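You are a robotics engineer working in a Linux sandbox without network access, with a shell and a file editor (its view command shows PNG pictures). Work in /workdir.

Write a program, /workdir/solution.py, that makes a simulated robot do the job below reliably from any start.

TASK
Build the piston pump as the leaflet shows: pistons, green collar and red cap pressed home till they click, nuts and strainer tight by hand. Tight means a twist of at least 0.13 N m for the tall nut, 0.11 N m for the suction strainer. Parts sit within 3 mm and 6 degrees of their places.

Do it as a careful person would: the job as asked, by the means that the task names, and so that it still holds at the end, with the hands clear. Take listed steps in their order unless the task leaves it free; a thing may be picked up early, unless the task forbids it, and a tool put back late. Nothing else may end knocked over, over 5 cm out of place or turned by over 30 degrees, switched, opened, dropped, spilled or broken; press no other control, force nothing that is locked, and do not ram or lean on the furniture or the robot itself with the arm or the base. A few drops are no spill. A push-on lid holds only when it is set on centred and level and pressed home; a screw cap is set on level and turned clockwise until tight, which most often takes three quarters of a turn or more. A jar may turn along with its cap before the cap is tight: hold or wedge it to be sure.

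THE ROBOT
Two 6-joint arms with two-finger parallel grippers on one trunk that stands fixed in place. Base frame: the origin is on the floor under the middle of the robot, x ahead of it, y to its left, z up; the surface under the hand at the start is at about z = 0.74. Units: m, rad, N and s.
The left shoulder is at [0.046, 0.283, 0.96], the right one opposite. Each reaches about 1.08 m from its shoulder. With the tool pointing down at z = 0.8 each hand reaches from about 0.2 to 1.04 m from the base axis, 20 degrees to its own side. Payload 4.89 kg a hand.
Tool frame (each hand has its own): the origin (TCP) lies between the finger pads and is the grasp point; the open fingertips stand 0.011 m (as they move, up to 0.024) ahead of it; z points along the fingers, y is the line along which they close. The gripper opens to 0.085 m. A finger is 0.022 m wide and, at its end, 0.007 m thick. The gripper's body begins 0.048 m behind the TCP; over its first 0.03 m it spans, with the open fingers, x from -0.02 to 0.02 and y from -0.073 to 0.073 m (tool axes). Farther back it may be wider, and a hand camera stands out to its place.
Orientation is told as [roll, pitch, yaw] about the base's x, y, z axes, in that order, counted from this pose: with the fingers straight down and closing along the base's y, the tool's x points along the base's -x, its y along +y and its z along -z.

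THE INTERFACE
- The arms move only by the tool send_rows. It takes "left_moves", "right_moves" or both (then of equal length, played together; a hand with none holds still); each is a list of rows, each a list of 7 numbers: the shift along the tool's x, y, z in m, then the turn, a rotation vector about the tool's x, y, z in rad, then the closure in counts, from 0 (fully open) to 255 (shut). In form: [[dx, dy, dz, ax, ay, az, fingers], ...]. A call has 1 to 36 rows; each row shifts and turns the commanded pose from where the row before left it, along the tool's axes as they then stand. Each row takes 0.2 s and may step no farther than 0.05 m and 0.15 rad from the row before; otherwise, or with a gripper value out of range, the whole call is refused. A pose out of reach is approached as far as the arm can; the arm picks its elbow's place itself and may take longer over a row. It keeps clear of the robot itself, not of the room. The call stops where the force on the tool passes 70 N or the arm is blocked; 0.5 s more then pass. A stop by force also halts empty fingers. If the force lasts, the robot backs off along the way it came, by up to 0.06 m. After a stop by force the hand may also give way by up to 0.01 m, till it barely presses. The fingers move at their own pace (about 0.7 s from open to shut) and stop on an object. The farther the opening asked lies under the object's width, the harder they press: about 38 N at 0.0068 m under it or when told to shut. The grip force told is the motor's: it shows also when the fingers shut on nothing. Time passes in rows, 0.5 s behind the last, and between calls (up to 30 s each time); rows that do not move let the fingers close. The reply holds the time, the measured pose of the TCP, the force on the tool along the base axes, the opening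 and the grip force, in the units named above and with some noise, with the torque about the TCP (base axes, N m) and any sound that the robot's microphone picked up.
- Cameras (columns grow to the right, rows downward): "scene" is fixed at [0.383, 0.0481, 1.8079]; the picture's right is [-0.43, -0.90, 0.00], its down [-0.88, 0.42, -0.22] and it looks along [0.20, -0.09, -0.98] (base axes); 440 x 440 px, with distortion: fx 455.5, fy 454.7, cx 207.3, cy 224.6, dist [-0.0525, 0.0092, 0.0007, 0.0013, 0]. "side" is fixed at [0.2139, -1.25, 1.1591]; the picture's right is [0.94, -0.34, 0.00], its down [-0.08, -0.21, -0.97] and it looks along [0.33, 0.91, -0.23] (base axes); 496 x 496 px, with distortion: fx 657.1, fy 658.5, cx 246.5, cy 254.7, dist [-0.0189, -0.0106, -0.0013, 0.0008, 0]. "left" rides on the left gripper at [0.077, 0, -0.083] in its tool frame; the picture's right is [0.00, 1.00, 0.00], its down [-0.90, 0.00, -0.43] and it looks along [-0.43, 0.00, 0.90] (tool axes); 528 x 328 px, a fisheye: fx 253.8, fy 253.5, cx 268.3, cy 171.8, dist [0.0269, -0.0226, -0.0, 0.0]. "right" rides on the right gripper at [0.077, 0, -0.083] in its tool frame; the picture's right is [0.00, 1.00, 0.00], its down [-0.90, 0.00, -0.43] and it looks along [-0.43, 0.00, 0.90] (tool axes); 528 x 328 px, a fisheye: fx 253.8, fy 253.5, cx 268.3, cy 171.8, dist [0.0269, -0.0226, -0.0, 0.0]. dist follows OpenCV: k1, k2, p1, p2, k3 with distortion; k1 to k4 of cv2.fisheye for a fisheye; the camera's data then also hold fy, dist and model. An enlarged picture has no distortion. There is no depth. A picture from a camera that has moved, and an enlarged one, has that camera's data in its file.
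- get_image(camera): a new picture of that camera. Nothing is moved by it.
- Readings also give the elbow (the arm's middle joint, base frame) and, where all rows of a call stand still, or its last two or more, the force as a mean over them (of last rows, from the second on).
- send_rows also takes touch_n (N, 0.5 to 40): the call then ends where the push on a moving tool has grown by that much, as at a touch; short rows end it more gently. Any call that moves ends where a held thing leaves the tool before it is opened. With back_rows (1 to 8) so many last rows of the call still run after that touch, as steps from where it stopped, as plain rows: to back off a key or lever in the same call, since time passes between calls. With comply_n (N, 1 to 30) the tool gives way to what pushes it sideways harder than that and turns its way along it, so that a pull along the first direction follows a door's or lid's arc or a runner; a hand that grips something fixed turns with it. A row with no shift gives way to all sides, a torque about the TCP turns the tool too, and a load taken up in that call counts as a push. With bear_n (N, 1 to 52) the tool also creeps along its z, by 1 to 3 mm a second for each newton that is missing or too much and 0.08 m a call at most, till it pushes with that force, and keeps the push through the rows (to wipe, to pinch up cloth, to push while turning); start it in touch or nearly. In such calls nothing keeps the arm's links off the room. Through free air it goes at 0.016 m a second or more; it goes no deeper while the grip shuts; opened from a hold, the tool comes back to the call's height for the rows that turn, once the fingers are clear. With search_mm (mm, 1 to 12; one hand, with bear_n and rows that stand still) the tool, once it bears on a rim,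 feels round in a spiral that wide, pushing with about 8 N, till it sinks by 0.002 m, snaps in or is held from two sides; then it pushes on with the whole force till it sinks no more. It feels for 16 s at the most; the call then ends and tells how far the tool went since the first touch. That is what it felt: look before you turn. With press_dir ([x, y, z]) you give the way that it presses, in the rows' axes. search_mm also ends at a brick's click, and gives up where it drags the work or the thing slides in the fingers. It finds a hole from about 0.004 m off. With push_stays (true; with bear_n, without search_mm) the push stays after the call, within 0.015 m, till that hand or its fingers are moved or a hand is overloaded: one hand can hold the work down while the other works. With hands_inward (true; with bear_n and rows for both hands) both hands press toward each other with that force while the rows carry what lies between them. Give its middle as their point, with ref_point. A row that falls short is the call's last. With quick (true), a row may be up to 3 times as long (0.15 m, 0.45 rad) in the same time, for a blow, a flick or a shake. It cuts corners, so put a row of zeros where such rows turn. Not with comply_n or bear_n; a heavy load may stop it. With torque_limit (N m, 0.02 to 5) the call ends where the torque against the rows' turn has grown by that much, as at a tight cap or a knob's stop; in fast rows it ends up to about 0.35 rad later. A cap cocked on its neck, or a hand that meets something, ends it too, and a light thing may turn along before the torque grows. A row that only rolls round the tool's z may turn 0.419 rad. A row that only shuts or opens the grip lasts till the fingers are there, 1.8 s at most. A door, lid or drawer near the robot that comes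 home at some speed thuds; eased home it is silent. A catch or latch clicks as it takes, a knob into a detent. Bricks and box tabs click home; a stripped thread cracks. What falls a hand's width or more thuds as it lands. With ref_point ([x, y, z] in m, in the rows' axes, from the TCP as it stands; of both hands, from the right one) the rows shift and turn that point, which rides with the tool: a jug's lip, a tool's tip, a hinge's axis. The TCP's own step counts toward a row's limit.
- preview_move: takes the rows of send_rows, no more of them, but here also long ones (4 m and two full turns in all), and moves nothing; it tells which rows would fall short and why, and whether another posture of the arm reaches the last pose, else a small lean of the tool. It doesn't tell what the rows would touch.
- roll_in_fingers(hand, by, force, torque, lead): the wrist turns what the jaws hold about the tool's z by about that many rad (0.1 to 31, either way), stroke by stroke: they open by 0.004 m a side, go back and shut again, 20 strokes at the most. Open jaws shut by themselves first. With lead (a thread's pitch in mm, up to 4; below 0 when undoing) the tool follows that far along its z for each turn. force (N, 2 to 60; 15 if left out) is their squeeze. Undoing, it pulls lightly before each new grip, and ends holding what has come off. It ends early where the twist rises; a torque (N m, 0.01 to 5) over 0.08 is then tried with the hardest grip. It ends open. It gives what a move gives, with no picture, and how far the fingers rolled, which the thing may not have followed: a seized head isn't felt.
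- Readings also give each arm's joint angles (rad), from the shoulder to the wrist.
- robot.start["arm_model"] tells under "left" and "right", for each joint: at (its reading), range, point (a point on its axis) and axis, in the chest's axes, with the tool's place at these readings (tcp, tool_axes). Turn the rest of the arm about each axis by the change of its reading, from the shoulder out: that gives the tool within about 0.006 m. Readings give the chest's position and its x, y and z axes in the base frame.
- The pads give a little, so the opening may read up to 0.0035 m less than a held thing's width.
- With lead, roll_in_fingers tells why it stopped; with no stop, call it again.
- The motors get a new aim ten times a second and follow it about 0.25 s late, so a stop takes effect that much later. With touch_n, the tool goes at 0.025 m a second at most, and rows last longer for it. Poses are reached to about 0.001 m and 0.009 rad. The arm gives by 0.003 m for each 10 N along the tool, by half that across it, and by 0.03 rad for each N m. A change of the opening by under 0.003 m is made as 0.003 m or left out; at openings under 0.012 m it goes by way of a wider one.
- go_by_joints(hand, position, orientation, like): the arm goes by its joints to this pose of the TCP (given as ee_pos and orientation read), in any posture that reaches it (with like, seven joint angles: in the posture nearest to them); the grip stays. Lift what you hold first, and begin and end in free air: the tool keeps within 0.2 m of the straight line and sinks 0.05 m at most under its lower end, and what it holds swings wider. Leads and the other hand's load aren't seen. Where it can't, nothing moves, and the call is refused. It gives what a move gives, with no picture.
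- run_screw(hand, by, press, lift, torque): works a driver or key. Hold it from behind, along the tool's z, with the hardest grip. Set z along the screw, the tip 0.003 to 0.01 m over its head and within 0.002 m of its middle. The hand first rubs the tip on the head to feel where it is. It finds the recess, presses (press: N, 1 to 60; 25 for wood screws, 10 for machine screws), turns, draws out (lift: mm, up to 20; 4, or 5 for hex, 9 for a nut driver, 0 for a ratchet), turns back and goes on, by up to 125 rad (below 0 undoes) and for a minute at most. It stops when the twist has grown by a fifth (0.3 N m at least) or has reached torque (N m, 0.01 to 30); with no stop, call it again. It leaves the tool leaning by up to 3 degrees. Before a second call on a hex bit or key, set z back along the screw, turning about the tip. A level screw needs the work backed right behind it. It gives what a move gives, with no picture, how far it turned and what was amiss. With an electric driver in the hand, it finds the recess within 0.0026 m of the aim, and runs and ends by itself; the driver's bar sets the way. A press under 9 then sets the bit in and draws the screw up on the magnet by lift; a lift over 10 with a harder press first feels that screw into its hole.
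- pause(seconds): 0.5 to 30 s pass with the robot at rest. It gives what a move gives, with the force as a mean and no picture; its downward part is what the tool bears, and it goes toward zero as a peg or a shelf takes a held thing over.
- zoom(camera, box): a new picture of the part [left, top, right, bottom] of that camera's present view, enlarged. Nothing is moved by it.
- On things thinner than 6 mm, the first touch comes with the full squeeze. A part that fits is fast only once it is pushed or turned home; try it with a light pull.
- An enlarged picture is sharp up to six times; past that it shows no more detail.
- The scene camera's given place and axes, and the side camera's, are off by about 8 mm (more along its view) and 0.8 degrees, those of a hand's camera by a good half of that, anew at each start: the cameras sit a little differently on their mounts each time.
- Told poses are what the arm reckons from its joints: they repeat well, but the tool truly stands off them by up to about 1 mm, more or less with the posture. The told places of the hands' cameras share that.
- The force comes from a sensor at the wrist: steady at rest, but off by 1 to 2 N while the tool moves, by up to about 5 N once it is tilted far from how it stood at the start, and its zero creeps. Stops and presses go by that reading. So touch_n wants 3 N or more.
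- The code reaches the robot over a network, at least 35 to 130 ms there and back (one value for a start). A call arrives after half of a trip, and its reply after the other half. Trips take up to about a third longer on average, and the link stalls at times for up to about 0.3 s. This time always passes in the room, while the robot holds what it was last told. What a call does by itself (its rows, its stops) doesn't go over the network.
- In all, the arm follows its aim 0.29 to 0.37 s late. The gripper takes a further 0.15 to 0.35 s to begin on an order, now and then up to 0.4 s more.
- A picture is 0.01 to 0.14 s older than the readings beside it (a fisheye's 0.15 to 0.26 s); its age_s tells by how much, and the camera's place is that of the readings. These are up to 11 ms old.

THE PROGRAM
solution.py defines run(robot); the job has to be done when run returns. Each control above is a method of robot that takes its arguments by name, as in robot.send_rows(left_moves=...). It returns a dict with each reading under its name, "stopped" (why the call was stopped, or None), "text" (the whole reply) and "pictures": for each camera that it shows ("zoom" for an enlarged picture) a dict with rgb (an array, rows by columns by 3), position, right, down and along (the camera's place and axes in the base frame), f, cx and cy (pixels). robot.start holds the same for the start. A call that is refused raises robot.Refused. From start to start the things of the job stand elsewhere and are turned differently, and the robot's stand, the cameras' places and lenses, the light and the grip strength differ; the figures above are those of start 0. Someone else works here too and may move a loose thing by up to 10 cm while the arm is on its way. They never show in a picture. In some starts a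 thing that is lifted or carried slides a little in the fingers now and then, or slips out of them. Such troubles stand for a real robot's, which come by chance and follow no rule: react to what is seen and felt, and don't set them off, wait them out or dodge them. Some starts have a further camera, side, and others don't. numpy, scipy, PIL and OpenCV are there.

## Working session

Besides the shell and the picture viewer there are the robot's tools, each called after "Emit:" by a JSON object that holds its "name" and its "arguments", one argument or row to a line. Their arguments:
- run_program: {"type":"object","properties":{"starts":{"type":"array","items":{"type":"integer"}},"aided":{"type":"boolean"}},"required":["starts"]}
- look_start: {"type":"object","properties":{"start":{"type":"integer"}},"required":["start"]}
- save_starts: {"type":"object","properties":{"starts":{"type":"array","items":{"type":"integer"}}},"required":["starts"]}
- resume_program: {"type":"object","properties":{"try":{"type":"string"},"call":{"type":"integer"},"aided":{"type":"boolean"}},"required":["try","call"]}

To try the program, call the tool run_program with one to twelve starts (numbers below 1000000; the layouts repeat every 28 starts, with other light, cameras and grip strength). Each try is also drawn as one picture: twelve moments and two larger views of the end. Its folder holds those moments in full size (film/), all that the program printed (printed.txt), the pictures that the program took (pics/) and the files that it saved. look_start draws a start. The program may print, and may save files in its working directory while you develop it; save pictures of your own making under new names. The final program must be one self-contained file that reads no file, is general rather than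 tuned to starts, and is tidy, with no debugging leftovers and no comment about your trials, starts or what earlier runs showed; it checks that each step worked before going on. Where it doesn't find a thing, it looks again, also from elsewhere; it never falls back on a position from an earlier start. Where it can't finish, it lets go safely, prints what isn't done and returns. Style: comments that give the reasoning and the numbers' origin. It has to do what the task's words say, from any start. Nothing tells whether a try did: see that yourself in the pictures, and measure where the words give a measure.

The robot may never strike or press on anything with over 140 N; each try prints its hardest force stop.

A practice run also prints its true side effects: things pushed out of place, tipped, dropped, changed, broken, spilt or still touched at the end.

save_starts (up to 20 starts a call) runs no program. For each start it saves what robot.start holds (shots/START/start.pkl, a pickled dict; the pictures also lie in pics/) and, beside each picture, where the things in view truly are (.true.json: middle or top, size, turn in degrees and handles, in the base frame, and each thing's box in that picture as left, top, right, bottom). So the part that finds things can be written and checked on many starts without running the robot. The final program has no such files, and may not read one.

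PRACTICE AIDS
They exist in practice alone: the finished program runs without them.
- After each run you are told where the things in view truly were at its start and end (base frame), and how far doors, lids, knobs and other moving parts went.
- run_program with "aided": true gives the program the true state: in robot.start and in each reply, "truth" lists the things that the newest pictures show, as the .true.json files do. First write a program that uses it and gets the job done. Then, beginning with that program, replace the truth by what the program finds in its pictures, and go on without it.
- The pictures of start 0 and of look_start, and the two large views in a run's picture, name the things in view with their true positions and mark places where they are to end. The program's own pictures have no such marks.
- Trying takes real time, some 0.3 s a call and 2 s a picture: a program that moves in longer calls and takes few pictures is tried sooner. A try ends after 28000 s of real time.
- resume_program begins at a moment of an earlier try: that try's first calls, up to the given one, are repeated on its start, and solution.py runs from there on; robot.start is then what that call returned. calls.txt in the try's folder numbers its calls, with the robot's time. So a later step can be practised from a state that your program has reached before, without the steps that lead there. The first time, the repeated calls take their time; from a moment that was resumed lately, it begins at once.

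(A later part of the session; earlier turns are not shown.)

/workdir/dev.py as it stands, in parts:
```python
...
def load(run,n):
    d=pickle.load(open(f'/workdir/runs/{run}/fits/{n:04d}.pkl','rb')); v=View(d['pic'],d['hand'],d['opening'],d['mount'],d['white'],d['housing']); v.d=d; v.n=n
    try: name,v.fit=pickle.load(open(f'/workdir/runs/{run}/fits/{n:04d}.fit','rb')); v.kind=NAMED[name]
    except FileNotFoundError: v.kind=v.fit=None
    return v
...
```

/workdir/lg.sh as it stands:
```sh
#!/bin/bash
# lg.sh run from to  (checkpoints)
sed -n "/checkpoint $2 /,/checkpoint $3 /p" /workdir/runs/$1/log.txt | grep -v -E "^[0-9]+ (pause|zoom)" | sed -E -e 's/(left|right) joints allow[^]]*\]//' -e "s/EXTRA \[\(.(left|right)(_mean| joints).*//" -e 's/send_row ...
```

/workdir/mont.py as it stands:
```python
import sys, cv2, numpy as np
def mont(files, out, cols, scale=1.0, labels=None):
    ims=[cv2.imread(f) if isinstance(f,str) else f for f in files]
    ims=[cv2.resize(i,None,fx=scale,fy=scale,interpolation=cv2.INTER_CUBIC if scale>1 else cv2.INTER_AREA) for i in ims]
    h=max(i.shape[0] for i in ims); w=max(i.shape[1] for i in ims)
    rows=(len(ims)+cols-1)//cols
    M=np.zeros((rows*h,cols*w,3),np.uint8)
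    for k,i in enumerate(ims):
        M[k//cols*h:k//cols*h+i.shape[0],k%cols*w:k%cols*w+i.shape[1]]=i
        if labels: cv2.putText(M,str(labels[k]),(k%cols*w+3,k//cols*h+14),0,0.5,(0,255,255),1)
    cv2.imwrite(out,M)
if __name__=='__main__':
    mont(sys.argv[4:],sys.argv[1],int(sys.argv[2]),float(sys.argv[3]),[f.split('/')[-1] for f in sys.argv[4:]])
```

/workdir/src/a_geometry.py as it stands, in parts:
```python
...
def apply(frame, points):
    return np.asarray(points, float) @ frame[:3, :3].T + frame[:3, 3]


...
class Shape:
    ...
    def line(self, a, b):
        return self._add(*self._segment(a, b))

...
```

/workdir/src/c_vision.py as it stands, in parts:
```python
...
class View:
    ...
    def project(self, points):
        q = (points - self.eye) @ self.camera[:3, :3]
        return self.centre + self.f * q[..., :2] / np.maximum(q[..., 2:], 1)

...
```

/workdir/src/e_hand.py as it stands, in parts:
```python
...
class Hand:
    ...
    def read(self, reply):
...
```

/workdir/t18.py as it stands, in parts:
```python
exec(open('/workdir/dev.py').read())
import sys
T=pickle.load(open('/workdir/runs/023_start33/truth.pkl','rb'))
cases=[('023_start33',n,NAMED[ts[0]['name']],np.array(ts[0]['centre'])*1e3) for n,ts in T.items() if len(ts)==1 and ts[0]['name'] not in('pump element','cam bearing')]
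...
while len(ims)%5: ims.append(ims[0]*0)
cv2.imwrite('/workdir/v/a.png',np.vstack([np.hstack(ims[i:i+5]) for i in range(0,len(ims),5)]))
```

```bash
cd /workdir && sed -n 113,146p runs/024_start0/log.txt | grep -v -E "^[0-9]+ (pause|zoom)" | cut -c1-220; echo; sed -n 507,521p runs/024_start0/log.txt | grep -v -E "^[0-9]+ (pause|zoom)" | cut -c1-220; echo; sed -n 340,372p runs/024_start39/log.txt | grep -v -E "^[0-9]+ (pause|zoom)" | cut -c1-220
```

```text
   <plan> ('pump element', 'left', array([ 4.46,  0.  , -0.  ]), None)
89  left=1 c=141 | t173 at[ 29.5 169.3 107.7   4.   -0.4   0.1] err[ 0.5 -0.3  0.2] F[-0.5  0.2  0.6] Tq[-0.02 -0.06  0.01] w38.4 f0.0 || 
90  left=2 c=141 | t174 at[ 35.  170.   56.6   4.6  -0.2  -0.3] err[ 0.3 -0.4  0.8] F[-0.9  0.3  0.6] Tq[-0.06 -0.11  0.01] w38.4 f0.0 || 
91  left=1 c=141 | t175 at[ 34.9 170.1  55.7   4.6  -0.2  -0.3] err[ 0.2 -0.3 -0.1] F[-0.4  0.   0.4] Tq[-0.01 -0.05  0.01] w38.4 f0.2 || 
94  left=7 touch_n=5.0 c=141 | t179 at[ 35.1 169.9  35.8   4.6   0.    0.2] err[ 0.4 -0.5 -0. ] F[-0.7  0.1  1.4] Tq[-0.02 -0.09  0.  ] w38.4 f0.0 || 
95  left=1 c=255 | t180 at[ 35.1 169.9  35.8   4.6   0.    0.2] err[ 0.4 -0.5 -0. ] F[-0.8  0.4  1.5] Tq[-0.04 -0.1   0.  ] w30.0 f37.8 || 
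   <grasp> ('pump element', array([ -6.37,  -0.11, -35.74,  -0.01,  -0.  ,  -0.17]))
96  left=12 c=255 | t181 at[ 35.3 168.9 147.1   4.6  -0.1   0.2] err[-21.7 168.9  53.3] F[ 0.  -0.1  0.9] Tq[0.01 0.02 0.  ] w0.0 f27.6 || stopped in row 5 (left hand): the held thing left the tool; the commanded pose is
PRINT Attempt 1: the pump element is not in the fingers as it should be.
97  left=3 c=255 | t183 at[ 35.5 168.8 147.    4.6   0.    0.2] err[ 0.2 -0.1 -0.1] F[-0.4  0.3  0.4] Tq[-0.05 -0.04  0.  ] w0.0 f27.3 || 
98  left=6 c=255 | t185 at[ 27.3 168.7 319.7   0.3   0.2  -0.1] err[ 0.  -0.2 -0.3] F[-0.2  0.4 -0.5] Tq[-0.08 -0.03 -0.01] w0.0 f28.0 || 
99  left=1 c=0 | t186 at[ 27.2 168.7 319.8   0.3   0.2  -0.1] err[-0.1  0.   0.1] F[-0.4  0.1 -0.5] Tq[-0.03 -0.05 -0.01] w85.2 f0.0 || 
   <survey> (array([ 36., 169.]), [('pump element', 0.78, array([ 60., 337.,  13.]), 0), ('pump element', 0.77, array([ 29., 165.,  13.]), 0), ('pump element', 0.76, array([-129.,  100.,   13.]), 0)])
   <plan> ('pump element', 'left', array([-9.11,  0.  , -0.  ]), None)
102  left=8 c=0 | t191 at[ 29.7 165.6 107.6  -9.3  -0.1  -0.1] err[0.6 0.2 0.1] F[0.  0.6 0.8] Tq[-0.09  0.01  0.  ] w85.2 f0.0 || 
   fit@104 pump element scan 0.81 q 0.81 in housing [ 29.7 166.1   0.   -7.5   0.   -0. ] in hand [  -0.3    0.6 -107.6    1.8    0.1    0.1]
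   <plan> ('pump element', 'left', array([-7.63,  0.  , -0.  ]), None)
105  left=1 c=141 | t194 at[ 29.7 165.7 107.7  -9.3  -0.1  -0.1] err[0.3 0.2 0.1] F[0.1 0.4 0.9] Tq[-0.06  0.02  0.01] w38.1 f0.0 || 
106  left=2 c=141 | t196 at[ 35.7 165.2  56.   -7.8  -0.1   0.4] err[ 0.1 -0.1  0.2] F[-0.2  0.7  0.6] Tq[-0.12 -0.03  0.01] w38.1 f0.0 || 
109  left=7 touch_n=5.0 c=141 | t199 at[ 36.  165.6  35.6  -7.7   0.   -0.1] err[ 0.4  0.3 -0.2] F[-0.5  0.3  1. ] Tq[-0.05 -0.07  0.01] w38.1 f0.0 || 
110  left=1 c=255 | t200 at[ 36.  165.7  35.6  -7.7   0.   -0.1] err[ 0.4  0.4 -0.2] F[-0.4  0.2  1.1] Tq[-0.04 -0.06  0.02] w30.0 f38.2 || 
   <grasp> ('pump element', array([ -6.37,   0.02, -35.54,   0.16,  -0.  ,   0.06]))
111  left=12 c=255 | t204 at[57.5  0.1 93.5 -0.1 -0.2 -0.2] err[ 0.2  0.1 -0.1] F[-0.3  0.4 -0.9] Tq[-0.06 -0.05  0.01] w30.0 f38.6 || 
   held@113 pump element kept 0.85 

==== checkpoint 12 call 373 real 637s
374  right=3 c=255 | t624 at[-26.4   0.1 168.1   0.3   0.2   0.3] err[0.  0.3 0.5] F[ 0.1  0.2 -0.8] Tq[-0.04  0.03  0.01] w0.0 f30.7 || 
375  right=1 c=0 | t626 at[-26.3   0.1 168.3   0.3   0.2   0.2] err[0.1 0.1 0.5] F[ 0.6  0.5 -0.7] Tq[-0.07  0.09  0.01] w84.9 f0.1 || 
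   housing moved [-0.15 -0.12 -0.01]
   <plan> ('transfer tube', None, None, None)
378  right=9 c=0 | t630 at[ -63.7 -205.2  110.5   -0.2    0.    -0.2] err[ 0.6 -0.2  0.5] F[ 0.7  0.3 -0.3] Tq[-0.05  0.1   0.02] w84.9 f0.1 || 
   fit@380 transfer tube scan 0.67 q 0.81 in housing [ -64.  -204.4    0.    -0.1    0.    -0. ] in hand [  -0.4    1.1 -110.7    0.1    0.1    0.2]
   fit@380 transfer tube scan 0.03 NONE paint 0.16 in housing [ -74.1 -201.6    7.5    0.    90.     8.9] in hand [ -10.5    3.8 -103.2  116.6   89.7  125.2]
   <plan> ('transfer tube', None, None, None)
PRINT Attempt 1: the fingers have no way to get at the transfer tube.
381  right=1 c=0 | t633 at[ -63.8 -205.1  110.6   -0.2   -0.1   -0.2] err[ 0.5 -0.1  0.6] F[0.9 0.  0.1] Tq[-0.01  0.14  0.04] w84.9 f0.0 || 

   fit@255 camshaft scan 0.15 NONE paint 0.67 in housing [-196.3  -13.2   23.   120.    75.3 -180. ] in hand [ -23.8    3.8 -121.3  174.7   75.3 -179.1]
   <plan> ('camshaft', 'right', array([-173.91,   -0.  ,    0.  ]), None)
256  right=1 c=189 | t460 at[-185.6  -34.9  144.3  -53.8   -0.     0.2] err[0.1 0.1 0.2] F[-0.3  0.6  0.4] Tq[-0.07 -0.04 -0.01] w22.0 f0.1 || 
257  right=36 c=189 | t468 at[-185.5  -34.6   99.1  165.2   -0.2    0.2] err[ 0.1 -0.   4.6] F[-0.5  0.1  0.7] Tq[-0.03 -0.07  0.  ] w22.0 f0.0 || 
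258  right=8 c=189 | t471 at[-185.8  -34.7   94.6 -174.3   -0.3    0.2] err[-0.2 -0.1  0.1] F[-0.6  0.   0.1] Tq[-0.02 -0.08  0.  ] w22.0 f0.2 || 
261  right=9 touch_n=5.0 c=189 | t474 at[-185.6  -34.5   70.2 -173.8    0.1    0.2] err[-0.   0.1 -0.3] F[-0.2  0.1  0.5] Tq[-0.03 -0.02  0.01] w22.0 f0.1 || 
262  right=1 c=255 | t476 at[-185.6  -34.6   70.3 -173.8    0.2    0.1] err[-0.  -0.  -0.2] F[-0.3 -0.3  0.5] Tq[ 0.04 -0.04  0.01] w14.0 f36.0 || 
   <grasp> ('camshaft', array([  0.12,  -0.21, -70.2 , -90.13,  -0.17,   0.11]))
263  right=36 c=255 | t478 at[-185.5  -34.7  177.7 -173.8    0.2    0. ] err[-185.6  -34.7   60.5] F[-0.2 -0.1  0.4] Tq[ 0.01 -0.03 -0.02] w0.0 f29.0 || stopped in row 4 (right hand): the held thing left the tool; the co
PRINT Attempt 1: the camshaft is not in the fingers as it should be.
264  right=3 c=255 | t479 at[-185.6  -34.8  177.8 -173.8    0.1    0. ] err[-0.1 -0.1  0.1] F[-0.4  0.1  0.2] Tq[-0.02 -0.06 -0.01] w0.0 f29.1 || 
265  right=34 c=255 | t486 at[-193.9  -35.   320.3    0.    -0.3   -0. ] err[-0.4 -0.3  0.3] F[-0.3  0.7  0.1] Tq[-0.1  -0.05 -0.01] w0.0 f28.9 || 
266  right=1 c=0 | t488 at[-193.8  -35.1  320.3    0.1   -0.2   -0. ] err[ 0.1 -0.1  0. ] F[-0.3  0.7 -0.2] Tq[-0.1  -0.04 -0.01] w84.8 f0.1 || 
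   <survey> (array([-186.,  -35.]), [('camshaft', 0.68, array([-186.,  -36.,   32.]), 0)])
   <plan> ('camshaft', 'right', array([-7.77,  0.  , -0.  ]), None)
269  right=6 c=0 | t493 at[-186.6  -35.7  144.    -7.6    0.2   -0.1] err[-0.5  0.4 -0. ] F[-0.8 -0.1  1.1] Tq[ 0.01 -0.11  0.01] w84.8 f0.2 || 
   fit@271 camshaft scan 0.72 q 0.84 in housing [-186.   -36.    -0.    95.2    0.     0. ] in hand [   1.1    0.2 -144.2  102.8   -0.1   -0.2]
   fit@271 camshaft scan 0.18 q 0.23 in housing [-208.1  -28.    23.   166.9   75.3 -180. ] in hand [ -22.     5.1 -121.2  174.    75.5  179.5]
   <plan> ('camshaft', 'right', array([-174.86,   -0.  ,    0.  ]), None)
272  right=1 c=189 | t497 at[-186.6  -35.7  144.2   -7.6    0.2   -0.1] err[-0.3  0.2  0.2] F[-0.8  0.   1.1] Tq[-0.01 -0.11  0.01] w22.0 f0.1 || 
273  right=35 c=189 | t505 at[-187.2  -35.4   94.  -175.2   -0.3    0. ] err[-1.3  0.5 -0.5] F[-1.   0.2  0.8] Tq[-0.04 -0.13  0.01] w22.0 f0.1 || 
274  right=1 c=189 | t506 at[-186.3  -35.2   94.1 -174.8   -0.    -0.1] err[-0.4  0.7 -0.4] F[-0.8 -0.1  0.1] Tq[-0.01 -0.12  0.  ] w22.0 f0.1 || 
277  right=8 touch_n=5.0 c=189 | t510 at[-186.1  -35.9   70.4 -174.9   -0.    -0.1] err[-0.2  0.  -0.1] F[-0.9  0.8 -0.4] Tq[-0.13 -0.12  0.  ] w22.0 f0.1 || 
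278  right=1 c=255 | t511 at[-186.2  -35.9   70.4 -174.9   -0.    -0.1] err[-0.3  0.  -0.1] F[-0.9  0.5 -0.5] Tq[-0.12 -0.12  0.  ] w14.0 f35.2 || 
   <grasp> ('camshaft', array([ -0.15,   0.14, -70.4 , -89.94,   0.11,   0.  ]))
```

```bash
cd /workdir && W=200 ./lg.sh 024_start39 12 13; echo; sed -n 822,880p runs/024_start39/log.txt | grep -v -E "^[0-9]+ (pause|zoom)" | sed -E 's/ +/ /g' | cut -c1-230
```

```text
==== checkpoint 12 call 401 real 748s
402 right=3 c=255 | t701 at[-26.4 -0.2 168.2 0. -0.2 -0.] err[-0.1 0.1 0.6] F[-0.8 0.9 -0.2] Tq[-0.15 -0.1 -0.01] w0.0 f28.9 
403 right=1 c=0 | t703 at[-26.3 -0.1 167.7 0. -0.2 -0.1] err[0.1 0.2 -0.2] F[-0.7 0.2 -0.1] Tq[-0.04 -0.08 -0.01] w85.2 f0.1 
 housing moved [-0.21 0.26 -0.02]
 <plan> ('transfer tube', 'right', array([-11.7, 0. , 0.]), array([-159.25, 89.43, 6.05, 0. , 90. , -18.32]))
406 right=6 c=0 | t707 at[-118.5 69.2 93.7 -11.7 0. -0.1] err[0.1 0.5 0.2] F[-0.7 -0.1 0.] Tq[0. -0.11 0.] w85.2 f0.1 
 fit@408 transfer tube scan 0.45 q 0.20 in housing [-125.7 72.5 -0. 0. 0. -0.] in hand [-8. 2.1 -93.6 11.7 -0. 0.2]
 fit@408 transfer tube scan 0.40 q 0.93 in housing [-132. 74.1 7.5 0. 90. 11.5] in hand [-14.5 2.3 -86.1 90. 89.8 89.8]
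 <plan> ('transfer tube', 'right', array([-11.53, 0. , 0.]), array([-159.23, 59.39, 7.51, 0. , 90. , -18.48]))
409 right=1 c=186 | t710 at[-118.2 69.1 93.6 -11.7 0. -0.2] err[0.3 0.2 0.] F[-0.9 0.2 0.4] Tq[-0.03 -0.14 0.01] w23.2 f0.0 
410 right=2 c=186 | t711 at[-117.2 71.5 45.7 -11.7 0. -0.2] err[0.1 0.4 0.2] F[0.1 0.2 0.1] Tq[-0.03 0. 0.02] w23.2 f0.0 
413 right=7 touch_n=5.0 c=186 | t715 at[-117.1 71.5 26. -11.7 0. -0.2] err[0.2 0.4 0.] F[-0.5 0.6 0.3] Tq[-0.09 -0.06 0.] w23.2 f0.0 
414 right=1 c=255 | t716 at[-117.2 71.5 26. -11.7 0. -0.2] err[0.1 0.4 0.] F[-0.4 0.4 0.4] Tq[-0.06 -0.07 0.01] w14.8 f35.5 
 <grasp> ('transfer tube', array([-15.12, 0.01, -18.48, 90. , 89.83, 89.85]))
415 right=11 c=255 | t719 at[-144. 64.5 45.8 18.2 0. -0.3] err[0.9 0.3 -0.2] F[-0.8 0.6 0.6] Tq[-0.1 -0.12 0.01] w14.8 f35.6 
416 right=9 touch_n=5.0 c=255 | t722 at[-144. 64.3 25.9 18.2 0. -0.3] err[0.9 0.1 4.9] F[-0.3 0.6 0.6] Tq[-0.05 -0.07 0.01] w14.8 f35.6 || stopped in row 9: TOUCH EXTRA [('stopped in row 9 (right hand
417 right=1 c=189 | t723 at[-144.1 64.2 25.9 18.2 0. -0.3] err[-0.1 -0.1 0.] F[-0.4 0.4 -0.1] Tq[-0.06 -0.05 0.01] w22.4 f0.0 
418 right=1 c=189 | t724 at[-144.3 64.4 45. 18.2 0. -0.3] err[-0.3 0. -0.4] F[-0.5 0.4 -0.3] Tq[-0.08 -0.07 -0.03] w22.4 f0.1 
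 <plan> ('transfer tube', 'left', array([-161.53, -28. , 0.]), array([-145.02, 124.15, -1.45, -179.98, -0. , 0.]))
419 right=21 c=189 | t730 at[-134.1 -486.2 308.6 0. 0. 0.3] err[0.7 -0.4 -0.8] F[-0.2 0.5 0.] Tq[-0.09 -0.01 0.] w22.4 f0.0 
420 left=30 c=0 | t736 at[-142.9 66. 96.3 -161.7 -0. -0.2] err[0.7 -0.3 -0.1] F[-0.1 -0.2 1.4] Tq[0.01 -0.05 0.] w85.2 f0.1 
 fit@422 transfer tube scan 0.52 q 0.27 in housing [-136.6 67.4 -0. -0.2 0. -0.] in hand [-6.5 1.2 -96.4 161.5 -0.1 -0.2]
 fit@422 transfer tube scan 0.48 q 1.04 in housing [-157.6 60.5 7.5 0. 90. -18.2] in hand [15.6 1.1 -88.9 90. 89.8 -89.9]
 <plan> ('transfer tube', 'left', array([-161.61, -28. , 0.]), array([-145.02, 124.15, -1.45, -179.98, -0. , 0.]))
423 left=1 c=186 | t741 at[-143. 66.1 96.4 -161.7 -0. -0.2] err[0.5 -0.1 0.] F[-0.1 -0.4 1.3] Tq[0.04 -0.03 -0.01] w23.2 f0.1 
424 left=12 c=186 | t744 at[-123.8 70.8 43.7 -161.8 -28.1 0.] err[1.2 -0.4 0.] F[1. -0.9 2.] Tq[0.18 0.03 -0.06] w23.2 f0.1 
425 left=1 c=186 | t745 at[-123.8 70.8 43.8 -161.7 -28. 0.] err[1.2 -0.4 0.1] F[1. -0.9 2.3] Tq[0.17 0.03 -0.05] w23.2 f0.1 
426 left=1 c=186 | t746 at[-124.8 71.3 44. -161.7 -28. 0.1] err[0.2 0.1 0.3] F[1.4 -0.7 1.8] Tq[0.15 0.12 -0.05] w23.2 f0.2 
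429 left=6 touch_n=5.0 c=186 | t749 at[-132.4 68.7 28.6 -161.7 -28. 0.] err[0.4 0.1 0.4] F[0.7 -1.3 1.7] Tq[0.25 0.02 -0.09] w23.2 f0.1 
430 left=1 c=255 | t750 at[-132.4 68.8 28.6 -161.7 -28. 0.] err[0.4 0.2 0.4] F[0.8 -1.4 1.8] Tq[0.25 0.03 -0.09] w14.8 f35.5 
 <grasp> ('transfer tube', array([13.46, -0.02, -31.08, -180. , 62.04, 0.04]))
431 left=36 c=255 | t758 at[-124. 113.6 146.8 -35.7 42.2 0.5] err[-1.6 -12.7 100.4] F[0.4 -1.2 2.3] Tq[0.09 -0.17 -0.08] w14.8 f36.2 
432 left=18 c=255 | t763 at[-122. 126.7 47. -0.4 62. -0.] err[0.4 0.4 0.6] F[1.4 -1.4 2.4] Tq[0.2 -0.21 -0.16] w14.8 f35.5 
433 left=9 touch_n=5.0 c=255 | t765 at[-122. 126.5 26.6 -0.4 62. -0.] err[0.4 0.2 5.2] F[0.9 -1.7 3.7] Tq[0.22 -0.3 -0.18] w14.8 f36.0 || stopped in row 9: TOUCH EXTRA [('stopped in row 9 (left hand)'
434 left=1 c=189 | t766 at[-122. 126.5 26.6 -0.4 62. -0.] err[0. 0. 0.] F[0.7 -1.5 3.3] Tq[0.23 -0.32 -0.18] w21.6 f0.0 
435 left=1 c=189 | t768 at[-107.1 126.8 34.1 -0.4 62. -0.] err[-0.1 0.5 -0.5] F[1.2 -0.8 2.6] Tq[0.17 -0.24 -0.12] w21.6 f0.0 
 <plan> ('transfer tube', 'left', array([-30., 0., 0.]), None)
436 left=22 c=189 | t773 at[-143. 125.4 110.5 -29.8 0.1 -0.1] err[0.5 -0.9 0.5] F[0.6 -0.6 1.3] Tq[0.07 0.06 0.] w21.6 f0.0 
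437 left=1 c=0 | t775 at[-143.2 125.3 110.4 -29.8 0.1 -0.1] err[0. -0.6 0.2] F[0.5 -0.3 1.7] Tq[0.03 0.05 0.01] w85.2 f0.1 
 fit@439 transfer tube scan 0.68 q 0.84 in housing [-143.2 126.8 0. -0.2 0. -0.] in hand [-0.5 1.5 -110.4 29.7 -0.2 0.]
 fit@439 transfer tube scan 0.04 NONE paint 0.17 in housing [-152. 132.5 7.5 0. 90. 33.3] in hand [-11.1 2.1 -103. 45. 89.8 48.5]
 <plan> ('transfer tube', 'left', array([-30., 0., -0.]), None)
440 left=1 c=186 | t778 at[-143.2 125.3 110.4 -29.8 0.1 -0.1] err[0. -0.6 0.2] F[0.4 -0.4 1.6] Tq[0.04 0.03 0.01] w23.2 f0.0 
441 left=2 c=186 | t779 at[-143.4 127.1 60.8 -29.8 0.2 -0.1] err[-0.2 0.4 0.4] F[0.7 -0.4 1.5] Tq[0.04 0.08 0.] w22.8 f0.0 
444 left=9 touch_n=5.0 c=186 | t783 at[-143.4 127.2 35.6 -29.8 0.1 -0.1] err[-0.2 0.5 0.2] F[0.5 -1. 1.8] Tq[0.14 0.06 0.02] w22.8 f0.1 
445 left=1 c=255 | t784 at[-143.5 127.2 35.5 -29.8 0.1 -0.1] err[-0.3 0.5 0.1] F[0.5 -0.8 1.7] Tq[0.1 0.06 0.01] w14.8 f35.6 
 <grasp> ('transfer tube', array([0.45, 0.07, -35.64, 29.68, -0.16, 0.04]))
446 left=13 c=255 | t788 at[-22.9 -38.4 103.5 0. -0.1 -0.1] err[-0.6 -0.3 -0.1] F[0.4 -0.2 1.9] Tq[0. 0.03 0.01] w14.8 f35.9 
 held@448 transfer tube kept 0.59 
 <measure> [0.45 0.07 -35.64 29.68 -0.16 0.04]
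449 left=1 c=255 | t790 at[-22.6 -38.3 98.3 0. -0.1 -0.1] err[-0.3 -0.2 -0.3] F[0.9 -0.4 0.9] Tq[0.04 0.08 0.02] w14.8 f36.1 
450 left=8 touch_n=7 c=255 | t792 at[-22.8 -38.5 88.4 0. -0.1 -0.1] err[-0.5 -0.4 0.8] F[-0.1 -0.7 4.4] Tq[0.14 -0.04 0.01] w14.8 f35.5 
 <insert> ('transfer tube', 0.8)
451 left=1 c=189 | t794 at[-22.5 -38.5 87.3 0.1 0.4 -0.2] err[-0.2 -0.4 -0.3] F[-0.4 -0.3 2.3] Tq[0.04 -0.09 0.01] w22.4 f0.0 
452 left=1 c=189 | t794 at[-22.8 -38.1 112. 0.1 0.4 -0.2] err[-0.5 -0.1 -0.4] F[-0.3 -0.5 -0.1] Tq[0.06 -0.07 -0.02] w22.4 f0.0 
453 left=1 c=189 | t796 at[-22.2 -38.7 111.8 0. 0.1 0.2] err[-0.2 -0.6 -0.2] F[0.2 -0.3 1.2] Tq[0.03 0.03 0.] w22.4 f0.0 
454 left=1 c=255 | t797 at[-22.2 -38.7 111.9 0. 0.1 0.2] err[-0.2 -0.5 -0.] F[0.3 -0.2 1.6] Tq[0.02 0.02 0.] w0.0 f28.6 
455 left=12 touch_n=20 c=255 | t800 at[-21.1 -38.7 106.7 -0.1 0. -0.] err[0.9 -0.6 12.5] F[0.3 -0.6 3.1] Tq[0.07 0.04 0.] w0.0 f29.2 || stopped in row 12: TOUCH EXTRA [('stopped in row 12 (left hand)'
456 left=1 c=255 | t801 at[-23. -37. 112. -0.1 0. -0.] err[-1. 1.1 0.] F[0.1 -0.9 1.6] Tq[0.13 -0.01 0.] w0.0 f28.9 
 <tamp> ('transfer tube', -0.5, '')
==== checkpoint 13 call 456 real 844s

==== checkpoint 18 call 586 real 1226s
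587 right=3 c=255 | t1060 at[-26.8 -0.9 167.5 0.4 0. 0.5] err[-0.5 -0.5 -0.1] F[-0.2 0. 0.7] Tq[-0.02 -0.04 -0.01] w0.0 f28.7 || 
588 right=1 c=0 | t1062 at[-26.9 -0.8 167.4 0.5 0.1 0.5] err[-0.4 -0.1 -0.2] F[-0.5 0. 0.5] Tq[ 0. -0.07 0. ] w84.8 f0.1 || 
 housing moved [-0.08 0.03 0.01]
 <plan> ('suction strainer', 'right', array([15., -0., -0.]), None)
591 right=6 c=0 | t1066 at[-111.6 -121.3 116.1 15.2 -0.2 -0. ] err[ 0.2 -0.6 -0.7] F[-0.8 -0.5 0.5] Tq[ 0.06 -0.12 0.02] w84.8 f0.1 || 
 fit@593 suction strainer scan 0.73 q 0.66 in housing [-111.6 -120.4 -0. 0.1 0. -0. ] in hand [ -0.4 0.7 -116.1 -15.1 0.3 -0.1]
 fit@593 suction strainer scan 0.26 q 0.22 in housing [-101.9 -136.4 16.7 0. 90. -92.5] in hand [ 4.9 -17.2 -99.4 180. 89.7 102.7]
 <plan> ('suction strainer', 'right', array([15., 0., -0.]), None)
594 right=1 c=131 | t1070 at[-111.6 -121.2 116.1 15.2 -0.3 -0. ] err[ 0.1 -0.3 -0.5] F[-1.1 -0.2 0.5] Tq[ 0.03 -0.16 0.02] w41.6 f0.0 || 
595 right=2 c=131 | t1071 at[-110.7 -121. 66.6 15.1 0.2 -0. ] err[ 0.9 -0.6 0.4] F[-0.1 0.3 -0.1] Tq[-0.05 -0.02 0.02] w41.2 f0.1 || 
596 right=1 c=131 | t1072 at[-111. -120. 66.6 15.1 0.1 -0. ] err[0.6 0.4 0.4] F[-0.6 0.3 0.2] Tq[-0.05 -0.11 0.02] w41.6 f0.0 || 
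599 right=8 touch_n=5.0 c=131 | t1076 at[-111.2 -120.1 44.4 15.1 0.1 -0. ] err[ 0.4 0.3 -0. ] F[-1.2 0.1 -0.3] Tq[-0.03 -0.18 0.03] w41.2 f0.1 || 
600 right=1 c=255 | t1077 at[-111.5 -120.2 44.5 15.1 -0.2 -0. ] err[0.1 0.2 0.1] F[-0.6 -0.1 0.5] Tq[ 0. -0.13 0.01] w33.6 f36.1 || 
 <grasp> ('suction strainer', array([ -0.39, 0. , -44.4 , -15.07, -0.11, 0.03]))
601 right=34 c=255 | t1085 at[ 46.7 -0.2 148.2 172.4 0.3 0.1] err[ 0.2 -0.3 0.8] F[-0.9 -0.1 -0.5] Tq[ 0.01 -0.14 0.02] w33.6 f35.5 || 
 held@603 suction strainer kept 0.73 
 <measure> [ -0.39 0. -44.4 -15.07 -0.11 0.03]
604 right=1 c=255 | t1087 at[ 46.7 -0.1 142.7 172.3 0.3 0.1] err[ 0.2 -0.2 0.3] F[-1.3 0.3 0.1] Tq[-0.04 -0.2 0.02] w33.6 f36.1 || 
605 right=9 touch_n=7 c=255 | t1089 at[ 47.1 0.1 136.5 172.4 0.2 0.1] err[0.6 0. 6.1] F[-0.7 -0.4 1.2] Tq[ 0.05 -0.13 0.03] w33.6 f35.8 || stopped in row 9 (right hand): the force on the tool changed by as much as was asked; the c
606 right=36 torque_limit=0.15 c=255 | t1097 at[ 47.2 -0.2 135. -115.7 0.5 -0. ] err[ 0.3 -0.4 0.9] F[-0.6 -0.6 -0.3] Tq[ 0.05 -0.08 0.04] w33.6 f35.7 || 
607 right=5 touch_n=6 c=255 | t1099 at[ 47.1 0.1 140.7 -115.8 0.6 0.3] err[ 0.2 -0.1 -0.4] F[-0.2 0.3 -4.2] Tq[-0.07 -0.21 0. ] w33.6 f35.7 || 
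 <start_thread> False
608 right=36 c=255 | t1107 at[ 46.9 0.5 141.1 106.7 0. -0.3] err[ 0.4 0.4 -1.3] F[ 0.1 -0.2 -3.5] Tq[-0.13 -0.36 -0.02] w33.6 f35.3 || 
609 right=16 c=255 | t1111 at[ 45.9 -0.3 140.8 171.9 0.2 -0.3] err[-0.6 -0.4 -1.6] F[-2.8 -0.9 -4.9] Tq[-0.09 -0.1 -0.02] w33.6 f35.6 || 
 held@611 suction strainer kept 0.66 
 <measure> [ -0.39 0. -44.4 -15.07 -0.11 0.03]
612 right=1 c=255 | t1113 at[ 46.3 -0.2 141.4 172. 0.1 -0.2] err[-0.2 -0.3 -1. ] F[-4.7 -1.1 -5.1] Tq[-0.1 -0.05 -0.01] w33.6 f36.0 || 
613 right=8 touch_n=7 c=255 | t1116 at[ 47.5 0.3 136.1 172. -0. 0. ] err[1. 0.2 5.7] F[-0.9 0.7 0.3] Tq[-0.2 -0.12 0.03] w33.6 f35.8 || stopped in row 8 (right hand): the force on the tool changed by as much as was asked; the comm
614 right=36 torque_limit=0.15 c=255 | t1124 at[ 46.9 0.5 135.1 -116. -0.2 0.1] err[ 0.1 -0.1 1.4] F[ 1.8 -1.1 0.3] Tq[-0.2 -0.06 0.03] w33.6 f35.2 || 
615 right=5 touch_n=6 c=255 | t1126 at[ 46.7 0.4 140.4 -115.9 -0.1 0.5] err[-0.1 -0.2 -0.3] F[-1. -0.1 -4. ] Tq[-0.19 -0.36 -0.01] w33.6 f35.1 || 
 <start_thread> False
616 right=36 c=255 | t1134 at[ 46.7 0.5 141.2 102.6 0.4 -0.6] err[ 0.2 0.4 -1.2] F[-1. -0.8 -4.7] Tq[-0.07 -0.45 -0.01] w33.6 f35.8 || 
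617 right=17 c=255 | t1138 at[ 46.9 0.5 142.3 172.4 0.4 0.2] err[ 0.4 0.4 -0.1] F[-1. 0.7 -0.9] Tq[-0.11 -0.15 0. ] w33.6 f35.3 || 
 held@619 suction strainer kept 0.68 
 <measure> [ -0.39 0. -44.4 -15.07 -0.11 0.03]
620 right=1 c=255 | t1140 at[ 45.7 0.4 141.6 172.4 0.2 -0.3] err[-0.8 0.3 -0.8] F[-0.7 0.3 -1. ] Tq[-0.05 -0.1 0. ] w33.6 f36.2 || 
621 right=1 c=255 | t1141 at[ 45.6 0.5 142.7 171.9 -0.3 -0.1] err[-0.9 0.4 0.3] F[-0.9 0.2 -0.3] Tq[-0.03 -0.13 0. ] w33.6 f36.0 || 
622 right=1 c=255 | t1142 at[ 46.7 -0.5 142.6 171.9 -0.3 -0.1] err[ 0.2 -0.6 0.2] F[-1.4 0. -0.4] Tq[-0.01 -0.21 0. ] w33.6 f36.1 || 
623 right=9 touch_n=7 c=255 | t1144 at[ 47.1 0. 136.6 172.3 0.1 0.2] err[ 0.6 -0.1 6.2] F[-0.8 -0.1 1.1] Tq[ 0.01 -0.11 0.01] w33.6 f35.5 || stopped in row 9 (right hand): the force on the tool changed by as much as was asked; the
624 right=36 torque_limit=0.15 c=255 | t1152 at[ 47. 0.1 135.2 -115.6 -0. 0.1] err[ 0. -0. 1.] F[-0.6 0.7 0.4] Tq[-0.11 -0.06 0.03] w33.6 f35.5 || 
625 right=5 touch_n=6 c=255 | t1155 at[ 47. -0.1 141.9 -115.6 0.2 0.4] err[ 0. -0.2 0.7] F[-0.8 0.8 -6.1] Tq[-0.13 -0.33 0. ] w33.6 f35.5 || stopped in row 5 (right hand): the force on the tool changed by as much as was asked; the
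 <start_thread> False
626 right=36 c=255 | t1163 at[ 47. -0.4 142. 102. 0.1 0.1] err[ 0.5 -0.5 -0.4] F[-0.3 -0.8 -3.4] Tq[-0.05 -0.33 -0.01] w33.6 f35.5 || 
627 right=17 c=255 | t1167 at[ 46.7 0.1 143.2 172.1 -0. 0. ] err[0.2 0. 0.8] F[-0.2 0.2 -0.3] Tq[-0.02 -0.03 0.01] w33.6 f36.0 || 
PRINT Attempt 1: the suction strainer does not go into its place.
628 right=3 c=255 | t1168 at[ 46.7 0.2 143.1 172. -0. 0. ] err[ 0. 0.1 -0.1] F[-0.3 0. -0.2] Tq[ 0. -0.06 0.01] w33.6 f35.5 || 
```

```bash
cd /workdir && grep -n -i -E "tray|peg" bak/src_b/*.py | head -20; sed -n 186,190p runs/024_start39/log.txt | cut -c1-200; cat > /tmp/a.py <<'E'
exec(open('/workdir/dev.py').read())
def rect(v,z,x0,x1,y0,y1,s=4):
    X,Y=np.meshgrid(np.arange(x0,x1,1/s),np.arange(y0,y1,1/s),indexing='ij')
    P=apply(v.housing,np.dstack([X,Y,X*0+z])); u=v.project(P).astype(np.float32)
    im=cv2.remap(v.rgb,u,None,cv2.INTER_CUBIC).clip(0,255).astype(np.uint8)[...,::-1].copy()
    for x in range(int(np.ceil(x0/20)*20),x1,20): cv2.line(im,(0,int((x-x0)*s)),(8,int((x-x0)*s)),(0,255,255)); cv2.putText(im,str(x),(10,int((x-x0)*s)+4),0,.4,(0,255,255))
    for y in range(int(np.ceil(y0/20)*20),y1,20): cv2.line(im,(int((y-y0)*s),0),(int((y-y0)*s),8),(0,255,255)); cv2.putText(im,str(y),(int((y-y0)*s)-15,20),0,.4,(0,255,255))
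    return im
ims=[rect(load('023_start33',n),16,-70,110,-310,-120) for n in (249,269)]
cv2.imwrite('/workdir/v/a.png',np.hstack(ims))
E
python3 /tmp/a.py
```

```text
bak/src_b/b_parts.py:114:TRAY_TOP, PEG_SHOULDER, RACK_TOP = 16., 24., 27.7
bak/src_b/b_parts.py:129:           askew=[(pose((0, 0, PEG_SHOULDER - TRAY_TOP)), 60 * DEG)]
bak/src_b/d_finding.py:97:        level = bench + TRAY_TOP * (blue[around].mean() > 0.6)
bak/src_b/d_finding.py:107:            if 50 < size < 100 and area < 12000:                  # the tray covers twice that
bak/src_b/d_finding.py:112:    for patch, level, top in ((cv2.erode(blue.astype(np.uint8), np.ones((3, 3))), TRAY_TOP, TRAY_TOP), (wide, 0, 45)):
bak/src_b/h_job.py:38:        level = hand.housing[2, 3] + TRAY_TOP * (foot > TRAY_TOP / 2)
141 zoom camera=right box=[191, 129, 340, 278] EXTRA [('3.25 times; it has an f, cx and cy of its own', '')]
142  right=7 touch_n=5.0 c=136 | t260 at[ 25.1 333.7  35.4 123.5  -0.1   0. ] err[-0.7 -0.2 -0.2] F[-0.5 -0.2  0. ] Tq[ 0.03 -0.06  0.  ] w40.0 f0.0 || 
143  right=1 c=255 | t262 at[ 25.1 333.7  35.5 123.5  -0.1  -0.1] err[-0.7 -0.2 -0.1] F[-0.6 -0.4  0.3] Tq[ 0.06 -0.11 -0.01] w32.0 f35.5 || 
   <grasp> ('pump element', array([ -0.26,   0.  , -35.38, -90.1 ,  -0.  ,  -0.06]))
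144  right=34 c=255 | t266 at[  3.1 169.7 146.4  56.8  -0.1   0.1] err[ 28.  213.9  53. ] F[0.5 0.5 0.2] Tq[-0.08  0.08 -0.01] w0.0 f29.1 || heard: thud / stopped in row 17 (right hand): the held thin
```

View /workdir/v/a.png

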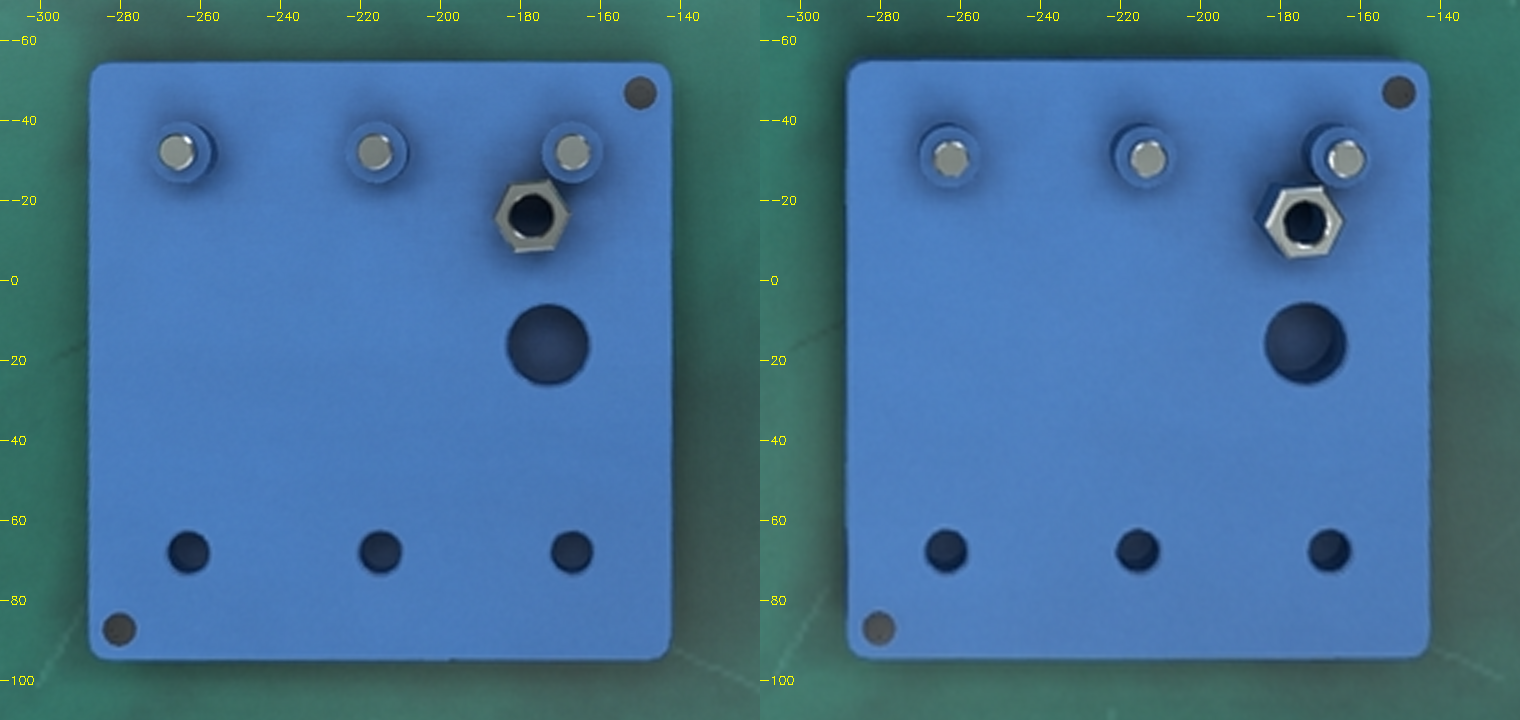

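```bash
cd /workdir && tail -14 runs/024_start39/log.txt | grep -v -E "^[0-9]+ (pause|zoom)" | sed -E 's/ +/ /g' | cut -c1-330; W=190 ./lg.sh 024_start39 14 15
```

```text
837 right=5 touch_n=6 c=255 | t1722 at[ 47.2 -0.1 144.9 -116. -0.1 0.7] err[ 0.1 -0.3 1.3] F[-1.2 1. -4.6] Tq[-0.1 -0.34 0.01] w33.2 f36.1 || 
 <start_thread> False
838 right=36 c=255 | t1730 at[ 47.2 -0.3 145.2 102.1 0.2 -0.3] err[ 0.3 -0.3 2.3] F[-1.1 0.8 -5.2] Tq[-0.09 -0.3 -0.02] w33.2 f36.5 || 
839 right=17 c=255 | t1734 at[ 46.4 0. 144.6 172. 0.2 0.2] err[-0.5 0. 1.7] F[-2.4 0.4 -3.7] Tq[-0.03 -0.17 -0.01] w33.2 f35.6 || 
PRINT Attempt 6: the suction strainer does not go into its place.
840 right=3 c=255 | t1736 at[ 46.4 0. 144.5 172. 0.2 0.2] err[ 0. -0. -0.1] F[-2.1 0.5 -4. ] Tq[-0.06 -0.15 0. ] w33.2 f36.2 || 
841 right=1 c=255 | t1736 at[ 46.8 0.3 143.1 172. -0.1 0.3] err[-0.1 0.3 0.2] F[-4.3 0.1 -3.9] Tq[-0.07 -0.14 0.01] w33.2 f35.7 || 
842 right=34 c=255 | t1741 at[112.8 2.5 163.8 77.7 0. 0. ] err[-42.2 -1.4 98.9] F[-1.1 1.2 0.1] Tq[-0.18 -0.17 0.01] w0.0 f20.9 || stopped in row 18 (right hand): the held thing left the tool; the commanded pose is now the measured one EXTRA [('stopped in row 18 (right hand)', 'the held thing left the tool; the commanded pose is
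PRINT Attempt 7: the suction strainer is not in the fingers as it should be.
PRINT Given up: the suction strainer is not in the fingers as it should be.
843 right=3 c=255 | t1742 at[112.7 2.5 163.7 77.8 0. 0. ] err[-0.1 0. -0.1] F[-0.9 1.1 0.2] Tq[-0.17 -0.14 0.01] w0.0 f20.4 || 
844 right=18 c=255 | t1746 at[ 51.4 1.3 152.9 172.5 0.8 -0.2] err[ 4.5 1.3 10. ] F[10.6 4.2 18.6] Tq[ 0.08 -0.25 -0.02] w0.0 f26.0 || 
PRINT Given up: the right arm did not get where it was sent: out of reach.
PRINT Not done: suction strainer.
==== checkpoint 14 call 484 real 894s
485 right=3 c=69 | t853 at[-26.5 -0.1 167.5 0.2 -0.1 -0.] err[-0.2 0.2 -0.1] F[0. 0.3 -0.7] Tq[-0.05 -0.01 -0.01] w61.6 f0.1 
486 right=1 c=0 | t854 at[-26.5 -0.2 167.2 0.3 -0.2 -0.] err[-0.1 0. -0.4] F[-0.6 0. -0.6] Tq[-0.01 -0.09 -0.01] w85.2 f0.0 
 housing moved [0.05 0.38 -0.01]
 <plan> ('tall nut', 'right', array([6.82, 0. , 0.]), None)
489 right=10 c=0 | t858 at[15.9 -226.7 107.8 6.8 0. -0.2] err[-0.1 -0.7 -0.2] F[-0.1 0.4 0.1] Tq[-0.06 -0.02 0.01] w85.2 f0.1 
 fit@491 tall nut scan 0.93 q 0.87 in housing [16. -225.6 16. 14.9 0. -0.] in hand [0.1 1.2 -91.9 8.1 -0. 0.2]
 fit@491 tall nut scan 0.90 q 0.46 in housing [11.8 -225.8 24. 12.8 0. -0.] in hand [-4.1 1.4 -83.9 6. -0. 0.2]
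 fit@491 tall nut scan 0.86 q 0.48 in housing [20.6 -223.9 21. -162.4 35.2 0.7] in hand [4.8 2.3 -86.9 -169.3 35.3 0.4]
 fit@491 tall nut scan 0.88 q 0.47 in housing [18.2 -221.3 20.9 -94. 28. 19.7] in hand [2.8 5.2 -86.9 -100.8 28.2 19.7]
 fit@491 tall nut scan 0.34 q 0.32 in housing [16.3 -233.5 24.4 165.5 60. 90.] in hand [-0.6 -6.7 -83.5 158.4 59.9 89.6]
 <plan> ('tall nut', 'right', array([-11.47, 0. , -0.]), None)
492 right=4 c=0 | t863 at[34.8 -182.2 108.2 -11.5 0.2 -0.] err[-0. -0.2 0.2] F[-0.6 0.6 0.6] Tq[-0.1 -0.1 -0.01] w85.2 f0.0 
 fit@494 tall nut scan 0.92 q 0.92 in housing [35. -181.6 16. -8.6 0. -0.] in hand [0.4 0.9 -92.2 2.8 -0.2 -0.]
 fit@494 tall nut scan 0.89 q 0.48 in housing [31. -181.1 24. -15.6 0. -0.] in hand [-3.7 0.6 -84.2 -4.3 -0.2 0.]
 fit@494 tall nut scan 0.88 q 0.49 in housing [39.5 -182.6 21. 168.8 34.3 0.5] in hand [4.9 0.7 -87.2 -179.9 34.6 0.5]
 fit@494 tall nut scan 0.88 q 0.49 in housing [39.1 -178.8 21. -121.6 29. 19.5] in hand [3.8 4.4 -87.2 -110.2 29.1 19.7]
 fit@494 tall nut scan 0.35 q 0.33 in housing [31.9 -188.7 24.4 140.1 60. 90.] in hand [-1.3 -6.7 -83.7 151.2 60.2 89.8]
 <plan> ('tall nut', 'right', array([-8.63, 0. , 0.]), None)
495 right=1 c=180 | t867 at[34.8 -182.4 108.2 -11.3 0.2 -0.] err[-0. -0.3 0.1] F[-1. 0.8 0.4] Tq[-0.14 -0.16 -0.01] w25.6 f0.1 
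496 right=2 c=180 | t868 at[34.5 -181.4 58.6 -8.7 -0.2 0.2] err[-0.5 0.1 0.2] F[-0.4 -0.2 0.2] Tq[0.01 -0.06 0.01] w25.6 f0.1 
499 right=5 touch_n=5.0 c=180 | t871 at[34.9 -181.5 44.3 -8.8 -0.2 0.2] err[-0.1 0. -0.1] F[-0.1 -0.3 0.6] Tq[0.03 -0.01 0.01] w25.6 f0.2 
500 right=1 c=255 | t873 at[35.2 -181.5 44.4 -8.5 0.1 0.1] err[0.2 0. -0.] F[-0.8 0.4 0.4] Tq[-0.06 -0.12 0.01] w17.2 f36.1 
 <grasp> ('tall nut', array([-0.03, -0.08, -28.29, 0.25, 0.23, -0.17]))
501 right=36 c=255 | t881 at[27.2 45.7 147.1 175. -0.3 0.2] err[-0.4 -2. 11.8] F[-0.3 -0.3 -0.1] Tq[0.03 -0.06 -0.01] w17.2 f36.3 
502 right=3 c=255 | t882 at[26.6 47.8 135.8 176.9 -0.3 0.2] err[-1. 0.1 0.5] F[-0.3 1. 0.5] Tq[-0.16 -0.05 0.02] w17.2 f35.2 
 held@504 tall nut kept 0.70 
 <measure> [-0.03 -0.08 -28.29 0.25 0.23 -0.17]
505 right=1 c=255 | t884 at[26.8 47.5 130.2 176.9 -0.3 0.2] err[-0.8 -0.2 -0.1] F[0. 1. -0.4] Tq[-0.15 -0.02 0.02] w17.2 f35.7 
506 right=11 touch_n=7 c=255 | t886 at[28.2 47.3 124.3 176.8 -0.2 0.2] err[0.6 -0.4 10.] F[0.2 1.3 0.8] Tq[-0.23 -0.09 0.] w17.2 f35.6 || stopped in row 6: TOUCH EXTRA [('stopped in row 6 (r
507 right=36 torque_limit=0.15 c=255 | t894 at[27.8 47.7 123.1 -111. -0.3 0.2] err[-0.3 -0.5 1.2] F[-0.3 -3. -0.2] Tq[-0.02 -0.1 0.03] w17.2 f35.7 
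508 right=5 touch_n=6 c=255 | t896 at[27.8 47.7 123.1 -111. -0.3 0.1] err[-0.3 -0.5 -5.8] F[-0.1 -3.4 0.] Tq[-0.07 -0.04 0.01] w17.2 f35.9 || stopped in row 4: TOUCH EXTRA [('stopped in row 
 <start_thread> True
 <insert> ('tall nut', 10.0)
509 right=15 c=213 | t900 at[26.5 48.9 123.2 129.1 0. 0.1] err[-1. 1.2 0.1] F[-0.7 0.6 -0.2] Tq[-0.09 -0.12 0.] w16.8 f16.9 
510 right=12 torque_limit=0.15 c=213 | t904 at[26.6 46.3 122.2 -133.6 -0.5 0.1] err[-0.9 -1.4 -0.9] F[1.5 -5.5 0.] Tq[-0.17 -0.03 0.01] w16.8 f17.4 
511 right=1 c=183 | t906 at[26.6 46.3 122.2 -133.8 -0.4 0.1] err[-0.9 -1.4 -0.9] F[0.4 0.2 0.] Tq[-0.03 0.04 0.] w24.4 f0.0 
512 right=1 c=183 | t907 at[26.3 48.5 137.3 -133.3 0.3 -0.1] err[-1.2 0.8 0.] F[-0.5 -0.2 -0.5] Tq[0.02 -0.07 -0.01] w24.4 f0.1 
==== checkpoint 15 call 512 real 977s
```

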